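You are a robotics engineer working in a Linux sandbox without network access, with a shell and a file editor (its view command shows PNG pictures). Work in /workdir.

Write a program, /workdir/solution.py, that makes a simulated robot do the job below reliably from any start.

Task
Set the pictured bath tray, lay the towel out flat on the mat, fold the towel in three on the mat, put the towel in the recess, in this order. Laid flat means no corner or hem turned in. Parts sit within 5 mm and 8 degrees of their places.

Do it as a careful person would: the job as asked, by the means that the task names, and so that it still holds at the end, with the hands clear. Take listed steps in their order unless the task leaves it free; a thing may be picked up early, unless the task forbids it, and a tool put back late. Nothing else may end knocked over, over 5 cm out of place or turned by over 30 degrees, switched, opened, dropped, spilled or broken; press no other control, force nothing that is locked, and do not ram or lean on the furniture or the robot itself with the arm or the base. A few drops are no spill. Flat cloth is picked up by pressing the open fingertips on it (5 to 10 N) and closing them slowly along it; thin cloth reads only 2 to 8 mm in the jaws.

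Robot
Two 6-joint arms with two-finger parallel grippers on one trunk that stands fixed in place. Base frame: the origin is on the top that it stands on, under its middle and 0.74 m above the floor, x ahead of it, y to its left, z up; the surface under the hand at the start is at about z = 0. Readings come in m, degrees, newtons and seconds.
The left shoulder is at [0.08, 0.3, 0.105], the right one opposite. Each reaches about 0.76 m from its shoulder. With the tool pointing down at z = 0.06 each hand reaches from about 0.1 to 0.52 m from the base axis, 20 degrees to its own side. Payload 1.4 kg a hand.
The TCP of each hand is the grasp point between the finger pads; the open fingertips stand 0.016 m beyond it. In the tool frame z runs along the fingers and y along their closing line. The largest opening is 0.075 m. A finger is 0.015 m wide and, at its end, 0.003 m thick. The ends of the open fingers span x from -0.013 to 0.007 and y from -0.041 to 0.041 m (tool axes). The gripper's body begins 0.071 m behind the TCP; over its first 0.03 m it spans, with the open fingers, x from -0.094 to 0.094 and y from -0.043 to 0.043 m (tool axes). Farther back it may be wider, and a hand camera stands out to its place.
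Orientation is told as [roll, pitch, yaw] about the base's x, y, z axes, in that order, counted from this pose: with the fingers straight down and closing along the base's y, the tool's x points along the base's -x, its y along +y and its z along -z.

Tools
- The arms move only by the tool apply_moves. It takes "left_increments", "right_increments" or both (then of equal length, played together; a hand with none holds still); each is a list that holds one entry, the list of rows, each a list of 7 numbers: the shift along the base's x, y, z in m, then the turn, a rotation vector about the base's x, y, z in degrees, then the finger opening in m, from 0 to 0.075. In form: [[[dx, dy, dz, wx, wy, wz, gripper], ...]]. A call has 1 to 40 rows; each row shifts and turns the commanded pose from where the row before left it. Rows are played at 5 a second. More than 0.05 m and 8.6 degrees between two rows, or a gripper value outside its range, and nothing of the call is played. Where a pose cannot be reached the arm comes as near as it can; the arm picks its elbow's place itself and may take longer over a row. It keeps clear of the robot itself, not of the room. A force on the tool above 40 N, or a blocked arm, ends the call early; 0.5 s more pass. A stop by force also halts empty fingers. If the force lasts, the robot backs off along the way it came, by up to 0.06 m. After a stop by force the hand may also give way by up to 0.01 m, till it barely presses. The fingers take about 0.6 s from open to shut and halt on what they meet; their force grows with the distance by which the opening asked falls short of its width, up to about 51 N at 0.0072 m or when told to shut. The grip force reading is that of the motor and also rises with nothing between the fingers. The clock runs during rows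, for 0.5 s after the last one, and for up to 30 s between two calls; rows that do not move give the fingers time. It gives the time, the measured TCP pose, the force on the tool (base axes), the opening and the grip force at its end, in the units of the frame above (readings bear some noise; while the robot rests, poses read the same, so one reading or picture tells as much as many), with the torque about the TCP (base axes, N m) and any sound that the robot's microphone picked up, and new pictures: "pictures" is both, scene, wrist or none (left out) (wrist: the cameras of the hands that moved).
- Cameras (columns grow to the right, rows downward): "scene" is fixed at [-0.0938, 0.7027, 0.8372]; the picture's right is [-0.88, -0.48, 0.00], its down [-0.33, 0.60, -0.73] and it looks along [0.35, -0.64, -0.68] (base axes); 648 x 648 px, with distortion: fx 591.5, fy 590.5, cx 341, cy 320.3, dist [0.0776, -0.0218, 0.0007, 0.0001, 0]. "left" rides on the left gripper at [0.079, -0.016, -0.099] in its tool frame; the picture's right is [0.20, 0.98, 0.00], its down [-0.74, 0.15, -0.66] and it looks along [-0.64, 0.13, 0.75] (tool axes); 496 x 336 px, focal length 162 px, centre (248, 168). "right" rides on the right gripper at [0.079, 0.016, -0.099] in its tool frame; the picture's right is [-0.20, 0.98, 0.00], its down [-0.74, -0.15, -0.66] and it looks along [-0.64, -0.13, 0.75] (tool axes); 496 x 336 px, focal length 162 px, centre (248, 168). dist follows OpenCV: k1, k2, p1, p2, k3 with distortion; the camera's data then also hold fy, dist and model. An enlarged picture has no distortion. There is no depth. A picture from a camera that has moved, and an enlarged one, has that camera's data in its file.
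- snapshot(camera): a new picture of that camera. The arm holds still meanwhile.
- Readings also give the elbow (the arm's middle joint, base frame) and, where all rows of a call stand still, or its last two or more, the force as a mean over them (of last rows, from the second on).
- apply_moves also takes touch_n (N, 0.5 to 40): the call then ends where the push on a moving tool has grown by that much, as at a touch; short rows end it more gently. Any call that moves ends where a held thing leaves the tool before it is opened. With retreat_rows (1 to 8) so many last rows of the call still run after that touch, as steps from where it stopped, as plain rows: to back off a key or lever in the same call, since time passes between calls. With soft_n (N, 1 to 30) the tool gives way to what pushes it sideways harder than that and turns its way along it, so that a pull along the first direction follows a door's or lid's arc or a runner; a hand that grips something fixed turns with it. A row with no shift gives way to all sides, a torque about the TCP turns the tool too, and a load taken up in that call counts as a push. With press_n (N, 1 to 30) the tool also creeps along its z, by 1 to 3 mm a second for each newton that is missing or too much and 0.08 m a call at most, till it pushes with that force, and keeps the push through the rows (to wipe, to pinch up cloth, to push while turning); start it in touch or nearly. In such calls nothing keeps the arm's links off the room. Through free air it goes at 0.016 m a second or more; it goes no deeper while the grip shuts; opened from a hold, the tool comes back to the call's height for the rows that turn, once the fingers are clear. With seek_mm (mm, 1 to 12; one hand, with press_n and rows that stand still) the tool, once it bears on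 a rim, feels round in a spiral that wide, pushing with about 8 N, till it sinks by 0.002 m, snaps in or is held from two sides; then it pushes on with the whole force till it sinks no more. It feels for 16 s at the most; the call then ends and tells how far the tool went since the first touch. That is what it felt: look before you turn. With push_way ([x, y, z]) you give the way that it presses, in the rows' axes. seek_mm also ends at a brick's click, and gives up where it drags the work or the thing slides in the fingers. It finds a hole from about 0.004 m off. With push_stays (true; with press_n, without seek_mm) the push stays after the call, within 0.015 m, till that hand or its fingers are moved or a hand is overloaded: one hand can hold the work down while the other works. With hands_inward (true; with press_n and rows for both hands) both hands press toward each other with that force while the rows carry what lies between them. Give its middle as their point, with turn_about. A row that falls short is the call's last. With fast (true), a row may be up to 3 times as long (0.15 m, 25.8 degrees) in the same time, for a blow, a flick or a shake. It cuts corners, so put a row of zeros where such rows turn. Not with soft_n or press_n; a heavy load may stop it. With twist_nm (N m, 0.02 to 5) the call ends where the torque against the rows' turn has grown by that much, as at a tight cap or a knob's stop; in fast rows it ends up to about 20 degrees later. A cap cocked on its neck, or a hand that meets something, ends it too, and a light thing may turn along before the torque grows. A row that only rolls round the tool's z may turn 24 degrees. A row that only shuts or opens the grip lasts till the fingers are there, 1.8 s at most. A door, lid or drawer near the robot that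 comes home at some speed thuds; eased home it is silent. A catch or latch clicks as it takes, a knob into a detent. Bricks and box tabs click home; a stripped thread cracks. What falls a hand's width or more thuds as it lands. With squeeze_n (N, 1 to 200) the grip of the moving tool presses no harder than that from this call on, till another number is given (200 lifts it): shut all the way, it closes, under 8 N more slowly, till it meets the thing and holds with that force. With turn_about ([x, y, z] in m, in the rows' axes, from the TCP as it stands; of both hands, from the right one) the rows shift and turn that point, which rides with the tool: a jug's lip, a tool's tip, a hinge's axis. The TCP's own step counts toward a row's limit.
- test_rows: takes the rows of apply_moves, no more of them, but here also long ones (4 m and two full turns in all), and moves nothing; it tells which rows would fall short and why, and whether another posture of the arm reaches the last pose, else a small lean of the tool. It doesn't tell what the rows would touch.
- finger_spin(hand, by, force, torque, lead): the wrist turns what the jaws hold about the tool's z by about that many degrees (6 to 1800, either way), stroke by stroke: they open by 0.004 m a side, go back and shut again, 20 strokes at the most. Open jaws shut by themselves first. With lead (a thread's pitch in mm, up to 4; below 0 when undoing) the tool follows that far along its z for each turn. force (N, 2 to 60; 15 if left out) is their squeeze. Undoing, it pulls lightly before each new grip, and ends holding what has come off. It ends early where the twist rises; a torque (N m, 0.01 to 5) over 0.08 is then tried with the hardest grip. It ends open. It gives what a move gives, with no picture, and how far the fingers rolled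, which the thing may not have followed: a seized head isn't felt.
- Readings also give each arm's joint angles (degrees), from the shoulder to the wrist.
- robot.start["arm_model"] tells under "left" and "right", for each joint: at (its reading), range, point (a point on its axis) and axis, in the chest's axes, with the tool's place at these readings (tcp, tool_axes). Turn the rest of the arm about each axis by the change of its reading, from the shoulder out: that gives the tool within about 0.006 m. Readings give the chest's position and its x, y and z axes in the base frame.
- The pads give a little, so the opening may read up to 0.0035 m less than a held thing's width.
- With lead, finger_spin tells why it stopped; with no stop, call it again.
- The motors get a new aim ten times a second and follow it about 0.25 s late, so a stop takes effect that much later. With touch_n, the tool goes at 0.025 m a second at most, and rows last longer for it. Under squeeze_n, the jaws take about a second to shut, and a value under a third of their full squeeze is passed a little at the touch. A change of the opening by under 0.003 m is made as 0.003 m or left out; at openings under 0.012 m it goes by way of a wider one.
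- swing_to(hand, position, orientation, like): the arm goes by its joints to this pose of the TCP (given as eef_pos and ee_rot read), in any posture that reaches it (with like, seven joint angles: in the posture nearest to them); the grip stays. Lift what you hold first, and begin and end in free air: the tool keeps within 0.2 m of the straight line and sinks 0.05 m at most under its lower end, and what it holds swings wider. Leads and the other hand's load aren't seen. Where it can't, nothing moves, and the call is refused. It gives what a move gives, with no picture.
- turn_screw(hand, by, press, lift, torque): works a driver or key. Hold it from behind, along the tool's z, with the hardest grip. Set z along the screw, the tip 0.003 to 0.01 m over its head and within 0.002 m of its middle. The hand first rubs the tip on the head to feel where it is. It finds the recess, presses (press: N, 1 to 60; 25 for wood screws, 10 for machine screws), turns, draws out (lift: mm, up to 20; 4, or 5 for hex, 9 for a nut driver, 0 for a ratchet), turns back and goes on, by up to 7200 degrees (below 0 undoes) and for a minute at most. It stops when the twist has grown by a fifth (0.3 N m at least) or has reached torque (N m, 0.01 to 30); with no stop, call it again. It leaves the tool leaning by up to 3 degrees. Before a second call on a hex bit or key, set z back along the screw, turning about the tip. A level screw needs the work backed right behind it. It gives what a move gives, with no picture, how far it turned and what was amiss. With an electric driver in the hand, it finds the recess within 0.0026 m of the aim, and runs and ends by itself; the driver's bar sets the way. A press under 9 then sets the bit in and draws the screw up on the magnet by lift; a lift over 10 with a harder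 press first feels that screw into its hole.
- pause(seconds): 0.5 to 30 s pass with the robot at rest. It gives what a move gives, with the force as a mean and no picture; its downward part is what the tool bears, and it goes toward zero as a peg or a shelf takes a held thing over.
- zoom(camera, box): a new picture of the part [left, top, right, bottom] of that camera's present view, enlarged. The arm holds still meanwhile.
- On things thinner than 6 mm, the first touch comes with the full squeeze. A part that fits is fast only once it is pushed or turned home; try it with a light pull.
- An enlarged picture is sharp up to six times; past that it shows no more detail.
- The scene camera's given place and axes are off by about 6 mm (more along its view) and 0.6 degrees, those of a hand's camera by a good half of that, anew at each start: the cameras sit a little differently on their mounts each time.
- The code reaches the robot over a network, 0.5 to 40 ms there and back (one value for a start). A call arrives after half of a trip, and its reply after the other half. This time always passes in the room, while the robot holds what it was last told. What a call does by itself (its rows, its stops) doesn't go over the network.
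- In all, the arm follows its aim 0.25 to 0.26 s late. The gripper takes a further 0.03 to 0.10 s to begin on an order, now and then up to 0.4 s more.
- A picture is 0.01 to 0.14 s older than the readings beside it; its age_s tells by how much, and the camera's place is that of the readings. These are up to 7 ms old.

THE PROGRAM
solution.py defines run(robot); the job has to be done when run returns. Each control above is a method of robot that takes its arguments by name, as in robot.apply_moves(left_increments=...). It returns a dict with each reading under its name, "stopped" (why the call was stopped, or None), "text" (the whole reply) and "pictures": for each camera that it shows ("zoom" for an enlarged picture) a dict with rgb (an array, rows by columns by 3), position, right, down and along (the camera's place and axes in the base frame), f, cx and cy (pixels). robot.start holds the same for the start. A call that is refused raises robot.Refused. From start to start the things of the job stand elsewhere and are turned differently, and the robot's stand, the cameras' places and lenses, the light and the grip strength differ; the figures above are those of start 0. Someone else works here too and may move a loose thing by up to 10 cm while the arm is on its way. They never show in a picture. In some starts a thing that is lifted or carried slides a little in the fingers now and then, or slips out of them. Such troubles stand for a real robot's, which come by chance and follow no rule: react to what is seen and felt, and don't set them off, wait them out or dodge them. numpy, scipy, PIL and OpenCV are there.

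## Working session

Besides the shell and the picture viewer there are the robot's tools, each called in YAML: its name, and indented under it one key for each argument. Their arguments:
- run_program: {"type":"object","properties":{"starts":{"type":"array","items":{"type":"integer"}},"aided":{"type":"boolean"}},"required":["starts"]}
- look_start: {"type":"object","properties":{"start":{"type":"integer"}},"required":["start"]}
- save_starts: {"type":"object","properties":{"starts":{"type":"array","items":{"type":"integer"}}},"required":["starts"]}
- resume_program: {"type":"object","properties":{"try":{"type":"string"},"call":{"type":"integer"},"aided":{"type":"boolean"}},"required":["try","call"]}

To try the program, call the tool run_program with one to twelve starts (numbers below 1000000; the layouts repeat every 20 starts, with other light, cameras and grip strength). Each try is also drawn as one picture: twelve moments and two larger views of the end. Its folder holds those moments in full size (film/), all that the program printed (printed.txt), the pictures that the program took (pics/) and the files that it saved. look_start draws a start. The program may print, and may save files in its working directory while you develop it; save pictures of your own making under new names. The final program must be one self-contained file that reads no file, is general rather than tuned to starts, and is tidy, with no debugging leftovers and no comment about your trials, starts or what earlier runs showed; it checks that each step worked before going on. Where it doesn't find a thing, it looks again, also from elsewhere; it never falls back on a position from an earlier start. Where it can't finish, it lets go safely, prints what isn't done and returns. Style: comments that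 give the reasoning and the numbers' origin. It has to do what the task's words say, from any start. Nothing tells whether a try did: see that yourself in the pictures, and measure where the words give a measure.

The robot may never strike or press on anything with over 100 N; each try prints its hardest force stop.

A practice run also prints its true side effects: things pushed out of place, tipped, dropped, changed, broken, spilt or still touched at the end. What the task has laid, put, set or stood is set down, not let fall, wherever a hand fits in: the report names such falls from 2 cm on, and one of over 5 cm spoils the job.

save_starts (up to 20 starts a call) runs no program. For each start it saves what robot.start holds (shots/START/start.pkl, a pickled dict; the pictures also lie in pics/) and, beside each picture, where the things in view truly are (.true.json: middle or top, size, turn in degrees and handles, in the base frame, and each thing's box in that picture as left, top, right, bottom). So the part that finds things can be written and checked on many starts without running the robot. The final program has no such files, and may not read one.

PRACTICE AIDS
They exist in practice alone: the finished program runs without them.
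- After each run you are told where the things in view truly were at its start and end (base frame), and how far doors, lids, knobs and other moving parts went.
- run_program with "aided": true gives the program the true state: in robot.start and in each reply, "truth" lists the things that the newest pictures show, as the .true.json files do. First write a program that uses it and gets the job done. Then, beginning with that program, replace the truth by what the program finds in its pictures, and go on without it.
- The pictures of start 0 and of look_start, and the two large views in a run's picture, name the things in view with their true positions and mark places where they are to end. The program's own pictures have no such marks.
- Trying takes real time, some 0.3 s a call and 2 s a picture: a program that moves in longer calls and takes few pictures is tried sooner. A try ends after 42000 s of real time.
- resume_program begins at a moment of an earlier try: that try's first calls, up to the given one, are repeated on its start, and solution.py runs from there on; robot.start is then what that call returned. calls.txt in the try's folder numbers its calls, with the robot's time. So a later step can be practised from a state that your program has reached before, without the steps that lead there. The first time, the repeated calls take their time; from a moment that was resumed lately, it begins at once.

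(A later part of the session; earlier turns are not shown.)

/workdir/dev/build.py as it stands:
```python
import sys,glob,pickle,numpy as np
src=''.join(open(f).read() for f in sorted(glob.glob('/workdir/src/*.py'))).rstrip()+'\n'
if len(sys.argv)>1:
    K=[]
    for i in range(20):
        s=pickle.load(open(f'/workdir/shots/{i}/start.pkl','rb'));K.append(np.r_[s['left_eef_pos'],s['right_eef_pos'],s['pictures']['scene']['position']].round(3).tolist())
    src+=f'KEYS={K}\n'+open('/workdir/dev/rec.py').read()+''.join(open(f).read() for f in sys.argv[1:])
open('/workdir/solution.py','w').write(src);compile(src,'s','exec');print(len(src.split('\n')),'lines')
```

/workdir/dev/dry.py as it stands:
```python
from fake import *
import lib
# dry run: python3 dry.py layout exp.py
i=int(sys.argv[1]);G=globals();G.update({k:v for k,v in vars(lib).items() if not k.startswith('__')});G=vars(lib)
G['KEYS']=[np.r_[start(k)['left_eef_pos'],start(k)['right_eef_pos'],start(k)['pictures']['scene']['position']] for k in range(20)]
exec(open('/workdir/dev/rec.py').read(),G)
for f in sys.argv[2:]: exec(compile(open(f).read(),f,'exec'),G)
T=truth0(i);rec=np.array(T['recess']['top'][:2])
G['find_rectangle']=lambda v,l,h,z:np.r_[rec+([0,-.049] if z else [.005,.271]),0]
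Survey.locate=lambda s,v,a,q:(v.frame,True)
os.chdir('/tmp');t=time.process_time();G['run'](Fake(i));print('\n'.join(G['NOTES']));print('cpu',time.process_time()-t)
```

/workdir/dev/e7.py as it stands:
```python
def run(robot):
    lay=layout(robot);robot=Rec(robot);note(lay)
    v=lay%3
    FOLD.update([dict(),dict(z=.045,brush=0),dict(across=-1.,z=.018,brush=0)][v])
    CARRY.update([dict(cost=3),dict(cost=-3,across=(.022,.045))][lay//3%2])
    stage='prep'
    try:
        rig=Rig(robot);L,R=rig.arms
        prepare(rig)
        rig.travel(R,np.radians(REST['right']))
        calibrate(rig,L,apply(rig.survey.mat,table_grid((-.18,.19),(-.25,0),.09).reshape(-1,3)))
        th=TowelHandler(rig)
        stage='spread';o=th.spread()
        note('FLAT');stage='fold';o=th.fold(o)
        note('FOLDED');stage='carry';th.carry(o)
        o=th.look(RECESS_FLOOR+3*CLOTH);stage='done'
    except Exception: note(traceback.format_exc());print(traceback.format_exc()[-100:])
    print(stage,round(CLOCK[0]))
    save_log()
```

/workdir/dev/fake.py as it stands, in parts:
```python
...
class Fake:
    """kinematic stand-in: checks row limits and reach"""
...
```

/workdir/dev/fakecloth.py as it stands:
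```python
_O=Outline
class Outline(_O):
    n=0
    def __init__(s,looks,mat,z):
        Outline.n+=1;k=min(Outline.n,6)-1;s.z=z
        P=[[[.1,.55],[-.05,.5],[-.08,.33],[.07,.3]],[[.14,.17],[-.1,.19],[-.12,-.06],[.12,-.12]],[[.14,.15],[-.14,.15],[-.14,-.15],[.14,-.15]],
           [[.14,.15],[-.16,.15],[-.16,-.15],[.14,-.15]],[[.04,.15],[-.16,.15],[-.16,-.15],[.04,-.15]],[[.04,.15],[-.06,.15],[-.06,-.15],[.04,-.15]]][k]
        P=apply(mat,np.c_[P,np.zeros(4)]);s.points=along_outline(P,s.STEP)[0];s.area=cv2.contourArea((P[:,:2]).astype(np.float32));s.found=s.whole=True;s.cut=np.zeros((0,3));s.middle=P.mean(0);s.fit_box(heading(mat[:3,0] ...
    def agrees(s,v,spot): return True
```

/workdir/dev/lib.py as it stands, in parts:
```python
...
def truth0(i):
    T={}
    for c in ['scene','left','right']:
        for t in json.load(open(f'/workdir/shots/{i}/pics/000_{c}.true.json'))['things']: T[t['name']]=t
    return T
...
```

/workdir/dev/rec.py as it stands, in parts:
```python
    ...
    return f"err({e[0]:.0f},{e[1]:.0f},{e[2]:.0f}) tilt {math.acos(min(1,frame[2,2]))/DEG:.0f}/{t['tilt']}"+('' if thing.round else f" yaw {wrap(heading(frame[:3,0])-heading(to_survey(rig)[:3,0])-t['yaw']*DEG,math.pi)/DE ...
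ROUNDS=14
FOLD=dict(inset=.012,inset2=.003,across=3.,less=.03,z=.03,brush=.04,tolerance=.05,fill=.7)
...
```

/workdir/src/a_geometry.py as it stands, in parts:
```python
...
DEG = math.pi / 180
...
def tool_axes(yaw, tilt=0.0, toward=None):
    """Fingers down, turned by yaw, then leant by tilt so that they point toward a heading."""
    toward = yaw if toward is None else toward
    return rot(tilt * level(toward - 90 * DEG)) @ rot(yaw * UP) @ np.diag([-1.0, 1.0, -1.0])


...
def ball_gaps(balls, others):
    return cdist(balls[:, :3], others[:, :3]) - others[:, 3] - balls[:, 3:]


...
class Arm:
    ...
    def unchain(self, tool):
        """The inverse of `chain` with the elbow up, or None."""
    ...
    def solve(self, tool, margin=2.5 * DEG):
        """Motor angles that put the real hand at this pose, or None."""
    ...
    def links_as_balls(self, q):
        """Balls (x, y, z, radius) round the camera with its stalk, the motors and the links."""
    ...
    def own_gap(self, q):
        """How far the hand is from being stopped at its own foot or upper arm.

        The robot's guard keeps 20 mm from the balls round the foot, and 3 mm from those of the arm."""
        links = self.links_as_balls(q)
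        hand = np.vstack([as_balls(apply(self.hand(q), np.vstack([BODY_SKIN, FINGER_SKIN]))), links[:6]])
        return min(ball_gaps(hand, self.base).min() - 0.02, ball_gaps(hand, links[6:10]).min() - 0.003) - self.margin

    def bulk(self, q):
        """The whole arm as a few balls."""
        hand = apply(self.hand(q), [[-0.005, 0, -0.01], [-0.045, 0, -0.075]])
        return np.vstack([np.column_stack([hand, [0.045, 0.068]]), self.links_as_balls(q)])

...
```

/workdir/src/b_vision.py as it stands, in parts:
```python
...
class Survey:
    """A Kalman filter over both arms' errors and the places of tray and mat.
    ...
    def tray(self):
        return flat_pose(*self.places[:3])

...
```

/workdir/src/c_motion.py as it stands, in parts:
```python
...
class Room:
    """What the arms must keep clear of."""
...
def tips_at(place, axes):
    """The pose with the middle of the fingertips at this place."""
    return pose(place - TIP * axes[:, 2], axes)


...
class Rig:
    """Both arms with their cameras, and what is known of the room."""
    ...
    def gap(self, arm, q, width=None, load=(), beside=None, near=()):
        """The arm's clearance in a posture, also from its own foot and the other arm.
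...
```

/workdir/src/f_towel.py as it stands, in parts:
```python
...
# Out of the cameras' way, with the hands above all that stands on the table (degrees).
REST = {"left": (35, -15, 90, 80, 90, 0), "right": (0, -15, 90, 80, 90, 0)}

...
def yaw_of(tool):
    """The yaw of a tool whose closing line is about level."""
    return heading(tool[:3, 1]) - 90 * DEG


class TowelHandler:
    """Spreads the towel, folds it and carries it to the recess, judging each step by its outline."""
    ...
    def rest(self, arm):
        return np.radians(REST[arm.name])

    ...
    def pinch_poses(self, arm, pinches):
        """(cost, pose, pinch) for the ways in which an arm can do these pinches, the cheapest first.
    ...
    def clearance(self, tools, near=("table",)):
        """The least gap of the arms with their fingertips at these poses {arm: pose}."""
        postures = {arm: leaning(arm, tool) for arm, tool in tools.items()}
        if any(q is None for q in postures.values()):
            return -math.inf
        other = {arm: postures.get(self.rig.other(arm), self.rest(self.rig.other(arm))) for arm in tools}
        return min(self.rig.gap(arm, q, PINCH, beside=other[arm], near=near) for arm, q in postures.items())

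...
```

```bash
cd /workdir/dev; for i in 1 4 9 13 5; do echo == $i; python3 dry.py $i /workdir/dev/e7.py /workdir/dev/fakecloth.py 2>&1 | grep -E "TROUBLE|Error|Trouble|UNREACH|carry|done|^[a-z]+ [0-9]+|pinch| in l" | cut -c1-200; done
```

```text
== 1
done 228
[21 38s] pinch {'left': (array([0.368, 0.46 ]), -7, 0, 0.0, 0.034)}
[35 65s] pinch {'left': (array([0.205, 0.094]), -5, 0, 0.5, 0.034), 'right': (array([0.41 , 0.034]), 76, 8, 0.0, 0.034)}
[56 106s] pinch {'left': (array([0.184, 0.262]), 0, 16, 0.0, 0.034), 'right': (array([0.185, 0.007]), -24, 0, 0.0, 0.034)}
[75 140s] pinch {'left': (array([0.438, 0.263]), 0, 0, 0.0, 0.034), 'right': (array([0.438, 0.007]), 0, 8, 0.0, 0.034)}
[94 163s] pinch {'left': (array([0.162, 0.263]), 0, 24, 0.0, 0.034), 'right': (array([ 0.17 , -0.001]), 90, 0, 3.0, 0.034)}
[114 193s]   carry -1.5707963267948966 1.5
[114 193s] pinch {'left': (array([0.3  , 0.273]), 0, 0, 0.0, 0.045), 'right': (array([ 0.3  , -0.003]), -192, 0, 0.0, 0.045)}
[130 214s] in l: tip[ 423. -136.   18.] F[0, 0, 0] w0.004 r: tip[ 186. -140.   18.] F[0, 0, 0] w0.004
cpu 10.910919087
== 4
done 204
[21 41s] pinch {'left': (array([0.418, 0.41 ]), -7, 0, 0.0, 0.034)}
[35 66s] pinch {'left': (array([0.484, 0.234]), -4, 0, 0.0, 0.034), 'right': (array([ 0.46 , -0.016]), 76, 8, 0.5, 0.034)}
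[54 99s] pinch {'left': (array([0.234, 0.212]), 0, 0, 0.0, 0.034), 'right': (array([ 0.235, -0.043]), 0, 0, 0.0, 0.034)}
[73 130s] pinch {'left': (array([0.488, 0.213]), 0, 0, 0.0, 0.034), 'right': (array([ 0.488, -0.043]), 0, 12, 0.0, 0.034)}
[92 153s] pinch {'left': (array([0.212, 0.213]), 0, 0, 0.0, 0.034), 'right': (array([ 0.212, -0.043]), 0, 0, 0.0, 0.034)}
[111 177s]   carry -1.5707963267948966 -3.7
[111 177s] pinch {'left': (array([0.35 , 0.213]), 78, 0, -3, 0.045), 'right': (array([ 0.35 , -0.043]), 90, 0, -3, 0.045)}
[127 195s] in l: tip[ 482. -190.   18.] F[0, 0, 0] w0.004 r: tip[ 227. -186.   18.] F[0, 0, 0] w0.004
cpu 7.822734348000001
== 9
done 182
[21 37s] pinch {'left': (array([0.418, 0.51 ]), -7, 0, 0.0, 0.034)}
[35 63s] pinch {'left': (array([0.484, 0.334]), -4, 0, 0.0, 0.034), 'right': (array([0.46 , 0.084]), 76, 28, 0.5, 0.034)}
[54 95s] pinch {'left': (array([0.234, 0.312]), 0, 4, 0.0, 0.034), 'right': (array([0.235, 0.057]), -24, 0, 0.0, 0.034)}
[73 127s] pinch {'left': (array([0.488, 0.313]), 0, 0, 0.0, 0.034), 'right': (array([0.488, 0.057]), 0, 28, 0.0, 0.034)}
[94 154s] TROUBLE the hem to be folded is out of reach
[97 156s]   carry -1.5707963267948966 -4.5
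[97 156s] pinch {'left': (array([0.35 , 0.313]), 90, 0, -3, 0.045), 'right': (array([0.35 , 0.057]), 66, 4, -3, 0.045)}
[113 174s] in l: tip[483. -86.  18.] F[0, 0, 0] w0.004 r: tip[230. -79.  18.] F[0, 0, 0] w0.004
cpu 6.686679718000001
== 13
done 229
[22 44s] pinch {'left': (array([0.368, 0.41 ]), -7, 0, 0.0, 0.034)}
[36 71s] pinch {'left': (array([0.222, 0.252]), -5, 0, 0.0, 0.034), 'right': (array([0.205, 0.044]), -17, 0, 0.0, 0.034)}
[56 106s] pinch {'left': (array([0.184, 0.212]), 0, 0, 0.0, 0.034), 'right': (array([ 0.193, -0.051]), 90, 0, 0.5, 0.034)}
[75 139s] pinch {'left': (array([0.438, 0.213]), 0, 0, 0.0, 0.034), 'right': (array([ 0.438, -0.043]), -204, 12, 0.0, 0.034)}
[94 168s] pinch {'left': (array([0.162, 0.213]), 0, 0, 0.0, 0.034), 'right': (array([ 0.17 , -0.051]), 90, 0, 3.0, 0.034)}
[114 198s]   carry -1.5707963267948966 1.7
[114 198s] pinch {'left': (array([0.3  , 0.223]), 0, 0, 0.0, 0.045), 'right': (array([ 0.3  , -0.053]), 12, 0, 0.0, 0.045)}
[130 216s] in l: tip[ 424. -186.   18.] F[0, 0, 0] w0.004 r: tip[ 186. -182.   18.] F[0, 0, 0] w0.004
cpu 12.060271146
== 5
done 219
[21 41s] pinch {'left': (array([0.418, 0.41 ]), -7, 0, 0.0, 0.034)}
[35 66s] pinch {'left': (array([0.484, 0.234]), -4, 0, 0.0, 0.034), 'right': (array([ 0.46 , -0.016]), 76, 8, 0.5, 0.034)}
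[54 99s] pinch {'left': (array([0.234, 0.212]), 0, 0, 0.0, 0.034), 'right': (array([ 0.235, -0.043]), 0, 0, 0.0, 0.034)}
[73 129s] pinch {'left': (array([0.48 , 0.221]), -90, 0, -1.0, 0.034), 'right': (array([ 0.48 , -0.051]), -270, 8, -1.0, 0.034)}
[92 157s] pinch {'left': (array([0.22 , 0.221]), -90, 0, -1.0, 0.034), 'right': (array([ 0.22 , -0.051]), 90, 0, -1.0, 0.034)}
[112 186s]   carry -1.5707963267948966 -3.7
[112 186s] pinch {'left': (array([0.35 , 0.213]), 78, 0, -3, 0.045), 'right': (array([ 0.35 , -0.043]), 90, 0, -3, 0.045)}
[129 210s] in l: tip[ 482. -190.   18.] F[0, 0, 0] w0.004 r: tip[ 227. -186.   18.] F[0, 0, 0] w0.004
cpu 7.6150472780000005
```

```bash
cd /workdir/dev; cat > t22.py <<'E'
from lib import *
from fake import Fake
import lib
i=9;rig=Rig(Fake(i));T=truth0(i);rec=np.array(T['recess']['top'][:2])
rig.survey=Survey(rig.arms,np.r_[rec+[0,-.049],0],np.r_[rec+[.005,.271],0]);rig.room=Room(rig.survey)
th=TowelHandler(rig)
for arm,spot in ((rig.left,[.212,.313,0]),(rig.left,[.222,.30,0]),(rig.left,[.212,.28,0]),(rig.right,[.212,.057,0])):
  for cl in(90,0):
    o=th.pinch_poses(arm,[Pinch(0,np.array(spot),cl*DEG,.034)]);print(arm.name,spot,cl,[(round(c,1),round(yaw_of(t)/DEG),round(math.acos(-t[2,2])/DEG),round(th.clearance({arm:t}),3)) for c,t,p in o])
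arm=rig.left
for tilt in range(-44,45,4):
    t=tips_at(np.array([.212,.313,0]),tool_axes(0,tilt*DEG));q=arm.solve(t,4*DEG);print(tilt,None if q is None else (np.degrees(q).round(),round(arm.own_gap(q),3)))
E
python3 t22.py
```

```text
left [0.212, 0.313, 0] 90 [(0.1, 0, 12, np.float64(0.012)), (0.5, 12, 8, np.float64(0.007)), (0.5, -12, 12, np.float64(0.01)), (0.8, 24, 4, np.float64(0.009)), (0.9, -24, 12, np.float64(0.012))]
left [0.212, 0.313, 0] 0 [(0.1, 90, 0, np.float64(0.038)), (0.1, -90, 0, np.float64(0.037)), (0.5, 78, 0, np.float64(0.042)), (0.5, -78, 0, np.float64(0.039)), (0.5, -258, 0, np.float64(0.037)), (0.5, -102, 0, np.float64(0.031)), (0.9, 66, 0, np.float64(0.047)), (0.9, -66, 0, np.float64(0.042)), (0.9, -246, 0, np.float64(0.03)), (0.9, -114, 0, np.float64(0.019))]
left [0.222, 0.3, 0] 90 [(0.1, 0, 8, np.float64(0.012)), (0.4, 12, 4, np.float64(0.011)), (0.5, -12, 8, np.float64(0.009)), (0.8, 24, 0, np.float64(0.016)), (0.9, -24, 8, np.float64(0.011))]
left [0.222, 0.3, 0] 0 [(0.1, -90, 0, np.float64(0.047)), (0.1, 90, 0, np.float64(0.047)), (0.5, -78, 0, np.float64(0.049)), (0.5, 78, 0, np.float64(0.049)), (0.5, -102, 0, np.float64(0.044)), (0.5, -258, 0, np.float64(0.044)), (0.9, -66, 0, np.float64(0.043)), (0.9, 66, 0, np.float64(0.054)), (0.9, -114, 0, np.float64(0.033)), (0.9, -246, 0, np.float64(0.033))]
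left [0.212, 0.28, 0] 90 [(0.1, 0, 8, np.float64(0.008)), (0.4, 12, 4, np.float64(0.01)), (0.5, -12, 12, np.float64(0.013)), (0.8, 24, 0, np.float64(0.018)), (0.9, -24, 12, np.float64(0.011))]
left [0.212, 0.28, 0] 0 [(0.1, -90, 0, np.float64(0.04)), (0.1, 90, 0, np.float64(0.037)), (0.5, -78, 0, np.float64(0.042)), (0.5, 78, 0, np.float64(0.039)), (0.5, -102, 0, np.float64(0.038)), (0.5, -258, 0, np.float64(0.03)), (0.9, -66, 0, np.float64(0.025)), (0.9, 66, 0, np.float64(0.042)), (0.9, -114, 0, np.float64(0.032)), (1.0, -246, 0, np.float64(0.016))]
right [0.212, 0.057, 0] 90 []
right [0.212, 0.057, 0] 0 []
-44 (array([ -2.,  35., 110.,  79.,  92.,  -2.]), np.float64(0.037))
-40 (array([ -2.,  31., 112.,  76.,  92.,  -2.]), np.float64(0.037))
-36 (array([ -3.,  27., 115.,  73.,  91.,  -2.]), np.float64(0.038))
-32 (array([ -3.,  23., 118.,  71.,  91.,  -2.]), np.float64(0.032))
-28 (array([ -3.,  19., 121.,  68.,  91.,  -2.]), np.float64(0.027))
-24 (array([ -3.,  15., 123.,  66.,  91.,  -3.]), np.float64(0.023))
-20 (array([ -3.,  11., 126.,  63.,  91.,  -3.]), np.float64(0.019))
-16 (array([ -3.,   7., 129.,  60.,  91.,  -3.]), np.float64(0.015))
-12 (array([ -3.,   2., 132.,  58.,  91.,  -3.]), np.float64(0.012))
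-8 (array([ -3.,  -2., 135.,  56.,  90.,  -3.]), np.float64(0.002))
-4 (array([ -4.,  -7., 137.,  53.,  90.,  -4.]), np.float64(-0.008))
0 (array([ -4., -11., 140.,  51.,  90.,  -4.]), np.float64(-0.018))
4 (array([ -4., -16., 143.,  49.,  90.,  -4.]), np.float64(-0.028))
8 (array([ -4., -21., 146.,  47.,  89.,  -4.]), np.float64(-0.036))
12 (array([ -5., -26., 149.,  45.,  89.,  -5.]), np.float64(-0.044))
16 (array([ -5., -31., 152.,  44.,  89.,  -5.]), np.float64(-0.05))
20 (array([ -6., -37., 155.,  43.,  88.,  -5.]), np.float64(-0.054))
24 (array([ -6., -43., 157.,  42.,  87.,  -6.]), np.float64(-0.054))
28 (array([ -7., -49., 160.,  41.,  87.,  -6.]), np.float64(-0.051))
32 (array([ -8., -55., 162.,  41.,  86.,  -7.]), np.float64(-0.057))
36 (array([ -9., -62., 165.,  42.,  85.,  -7.]), np.float64(-0.067))
40 (array([-11., -70., 167.,  43.,  83.,  -8.]), np.float64(-0.075))
44 (array([-13., -78., 169.,  46.,  81.,  -9.]), np.float64(-0.081))
```

```bash
cd /workdir/dev; cat >> t22.py <<'E'
arm=rig.right;print(np.degrees(arm.limits),np.degrees(rig.left.limits[0]))
for yaw in (0,-24,24,90):
  for tilt in (-12,0,12):
    t=tips_at(np.array([.212,.057,0.03]),tool_axes(yaw*DEG,tilt*DEG));q=arm.solve(t,4*DEG);print(yaw,tilt,None if q is None else (np.degrees(q).round(),round(arm.own_gap(q),3),round(rig.gap(arm,q,.034,beside=th.rest(rig.left)),3)), np.degrees(arm.unchain(t)).round())
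E
python3 t22.py | tail -19
```

```text
44 (array([-13., -78., 169.,  46.,  81.,  -9.]), np.float64(-0.081))
[[-148.  173.]
 [ -88.  118.]
 [   2.  175.]
 [ -88.   88.]
 [   2.  178.]
 [-118.  118.]] [-148.  173.]
0 -12 (array([57., 39., 74., 74., 80., 56.]), np.float64(0.174), np.float64(-0.007)) [57. 39. 74. 74. 80. 56.]
0 0 (array([61., 32., 82., 66., 90., 61.]), np.float64(0.184), np.float64(-0.014)) [61. 32. 82. 66. 90. 61.]
0 12 (array([ 66.,  26.,  89.,  60., 101.,  66.]), np.float64(0.191), np.float64(-0.028)) [ 66.  26.  89.  60. 101.  66.]
-24 -12 (array([55., 30., 87., 65., 78., 79.]), np.float64(0.186), np.float64(0.023)) [55. 30. 87. 65. 78. 79.]
-24 0 (array([60., 28., 88., 64., 90., 84.]), np.float64(0.186), np.float64(-0.001)) [60. 28. 88. 64. 90. 84.]
-24 12 (array([ 66.,  27.,  88.,  65., 102.,  90.]), np.float64(0.185), np.float64(-0.023)) [ 66.  27.  88.  65. 102.  90.]
24 -12 (array([60., 46., 61., 83., 83., 35.]), np.float64(0.138), np.float64(-0.035)) [60. 46. 61. 83. 83. 35.]
24 0 (array([63., 35., 77., 68., 90., 39.]), np.float64(0.18), np.float64(-0.029)) [63. 35. 77. 68. 90. 39.]
24 12 (array([66., 25., 90., 55., 98., 42.]), np.float64(0.196), np.float64(-0.031)) [66. 25. 90. 55. 98. 42.]
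90 -12 None [ 71.  51.  52.  88.  94. -19.]
90 0 (array([ 69.,  37.,  74.,  69.,  90., -21.]), np.float64(0.133), np.float64(-0.043)) [ 69.  37.  74.  69.  90. -21.]
90 12 (array([ 67.,  25.,  91.,  53.,  85., -22.]), np.float64(0.16), np.float64(-0.033)) [ 67.  25.  91.  53.  85. -22.]
```

```bash
cd /workdir/dev; cat >> t22.py <<'E'
t=tips_at(np.array([.212,.057,0.03]),tool_axes(0,0));q=arm.solve(t,4*DEG);B=arm.links_as_balls(q)
print(rig.survey.tray[:3,3],arm.foot)
for b in B: print(b,round(rig.room.clearance(b[None]),3),ball_gaps(b[None],rig.left.bulk(th.rest(rig.left))).min().round(3))
print(rig.left.bulk(th.rest(rig.left)))
E
python3 t22.py | tail -31
```

```text
[ 0.355 -0.135  0.   ] [ 0.06  -0.3    0.064]
[0.13  0.074 0.15  0.019] 0.04 0.122
[0.16  0.074 0.154 0.012] 0.071 0.108
[0.188 0.074 0.154 0.012] 0.095 0.094
[0.256 0.057 0.171 0.04 ] 0.122 0.053
[0.256 0.057 0.212 0.04 ] 0.124 0.032
[0.285 0.11  0.212 0.037] 0.172 -0.004
[ 0.086 -0.252  0.161  0.048] 0.113 0.363
[ 0.103 -0.222  0.217  0.048] 0.13 0.312
[ 0.12  -0.191  0.274  0.048] 0.106 0.267
[ 0.136 -0.161  0.33   0.048] 0.085 0.228
[ 0.166 -0.106  0.319  0.048] 0.06 0.167
[ 0.196 -0.052  0.308  0.048] 0.057 0.107
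[0.226 0.003 0.297 0.048] 0.078 0.049
[0.256 0.057 0.286 0.048] 0.116 -0.003
[[0.253 0.165 0.256 0.045]
 [0.26  0.16  0.332 0.068]
 [0.147 0.22  0.305 0.019]
 [0.168 0.205 0.321 0.012]
 [0.188 0.191 0.333 0.012]
 [0.242 0.173 0.377 0.04 ]
 [0.227 0.183 0.414 0.04 ]
 [0.272 0.152 0.44  0.037]
 [0.063 0.298 0.169 0.048]
 [0.049 0.308 0.233 0.048]
 [0.035 0.318 0.296 0.048]
 [0.021 0.328 0.36  0.048]
 [0.066 0.296 0.39  0.048]
 [0.111 0.264 0.421 0.048]
 [0.156 0.233 0.451 0.048]
 [0.202 0.201 0.481 0.048]]
```

```bash
cd /workdir; sed -i 's/REST = {"left": (35,/REST = {"left": (-35,/' src/f_towel.py; cd dev; for i in 9 1; do echo == $i; python3 dry.py $i /workdir/dev/e7.py /workdir/dev/fakecloth.py 2>&1 | grep -E "TROUBLE|Error|Trouble|UNREACH|carry|done|^[a-z]+ [0-9]+|pinch| in l" | cut -c1-200; done; cd ..; python3 dev/build.py dev/e7.py
```

```text
== 9
done 208
[21 37s] pinch {'left': (array([0.418, 0.51 ]), -7, 0, 0.0, 0.034)}
[35 63s] pinch {'left': (array([0.484, 0.334]), -4, 0, 0.0, 0.034), 'right': (array([0.46 , 0.084]), 76, 28, 0.5, 0.034)}
[54 95s] pinch {'left': (array([0.234, 0.312]), 0, 4, 0.0, 0.034), 'right': (array([0.235, 0.057]), 0, 0, 0.0, 0.034)}
[73 127s] pinch {'left': (array([0.488, 0.313]), 0, 0, 0.0, 0.034), 'right': (array([0.488, 0.057]), 0, 28, 0.0, 0.034)}
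[94 154s] pinch {'left': (array([0.212, 0.313]), 0, 12, 0.0, 0.034), 'right': (array([0.212, 0.057]), 0, 0, 0.0, 0.034)}
[115 181s]   carry -1.5707963267948966 -5.2
[115 181s] pinch {'left': (array([0.35 , 0.313]), 90, 0, -3, 0.045), 'right': (array([0.35 , 0.057]), 90, 4, -3, 0.045)}
[131 199s] in l: tip[483. -86.  18.] F[0, 0, 0] w0.004 r: tip[227. -86.  18.] F[0, 0, 0] w0.004
cpu 5.887689659
== 1
done 222
[21 38s] pinch {'left': (array([0.368, 0.46 ]), -7, 0, 0.0, 0.034)}
[35 65s] pinch {'left': (array([0.222, 0.302]), -5, 8, 0.0, 0.034), 'right': (array([0.205, 0.094]), -5, 0, 0.0, 0.034)}
[55 101s] pinch {'left': (array([0.184, 0.262]), 0, 16, 0.0, 0.034), 'right': (array([ 0.193, -0.001]), 90, 0, 0.5, 0.034)}
[74 134s] pinch {'left': (array([0.438, 0.263]), 0, 0, 0.0, 0.034), 'right': (array([0.438, 0.007]), 0, 8, 0.0, 0.034)}
[93 157s] pinch {'left': (array([0.162, 0.263]), 0, 24, 0.0, 0.034), 'right': (array([ 0.17 , -0.001]), 90, 0, 3.0, 0.034)}
[113 187s]   carry -1.5707963267948966 1.5
[113 187s] pinch {'left': (array([0.3  , 0.273]), 0, 0, 0.0, 0.045), 'right': (array([ 0.3  , -0.003]), -192, 0, 0.0, 0.045)}
[129 207s] in l: tip[ 423. -136.   18.] F[0, 0, 0] w0.004 r: tip[ 186. -140.   18.] F[0, 0, 0] w0.004
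cpu 9.900624357
2395 lines
```

```bash
cd /workdir; sed -i 's/^ROUNDS=14/ROUNDS=8/' dev/rec.py; python3 dev/build.py dev/e7.py
```

```text
2395 lines
```

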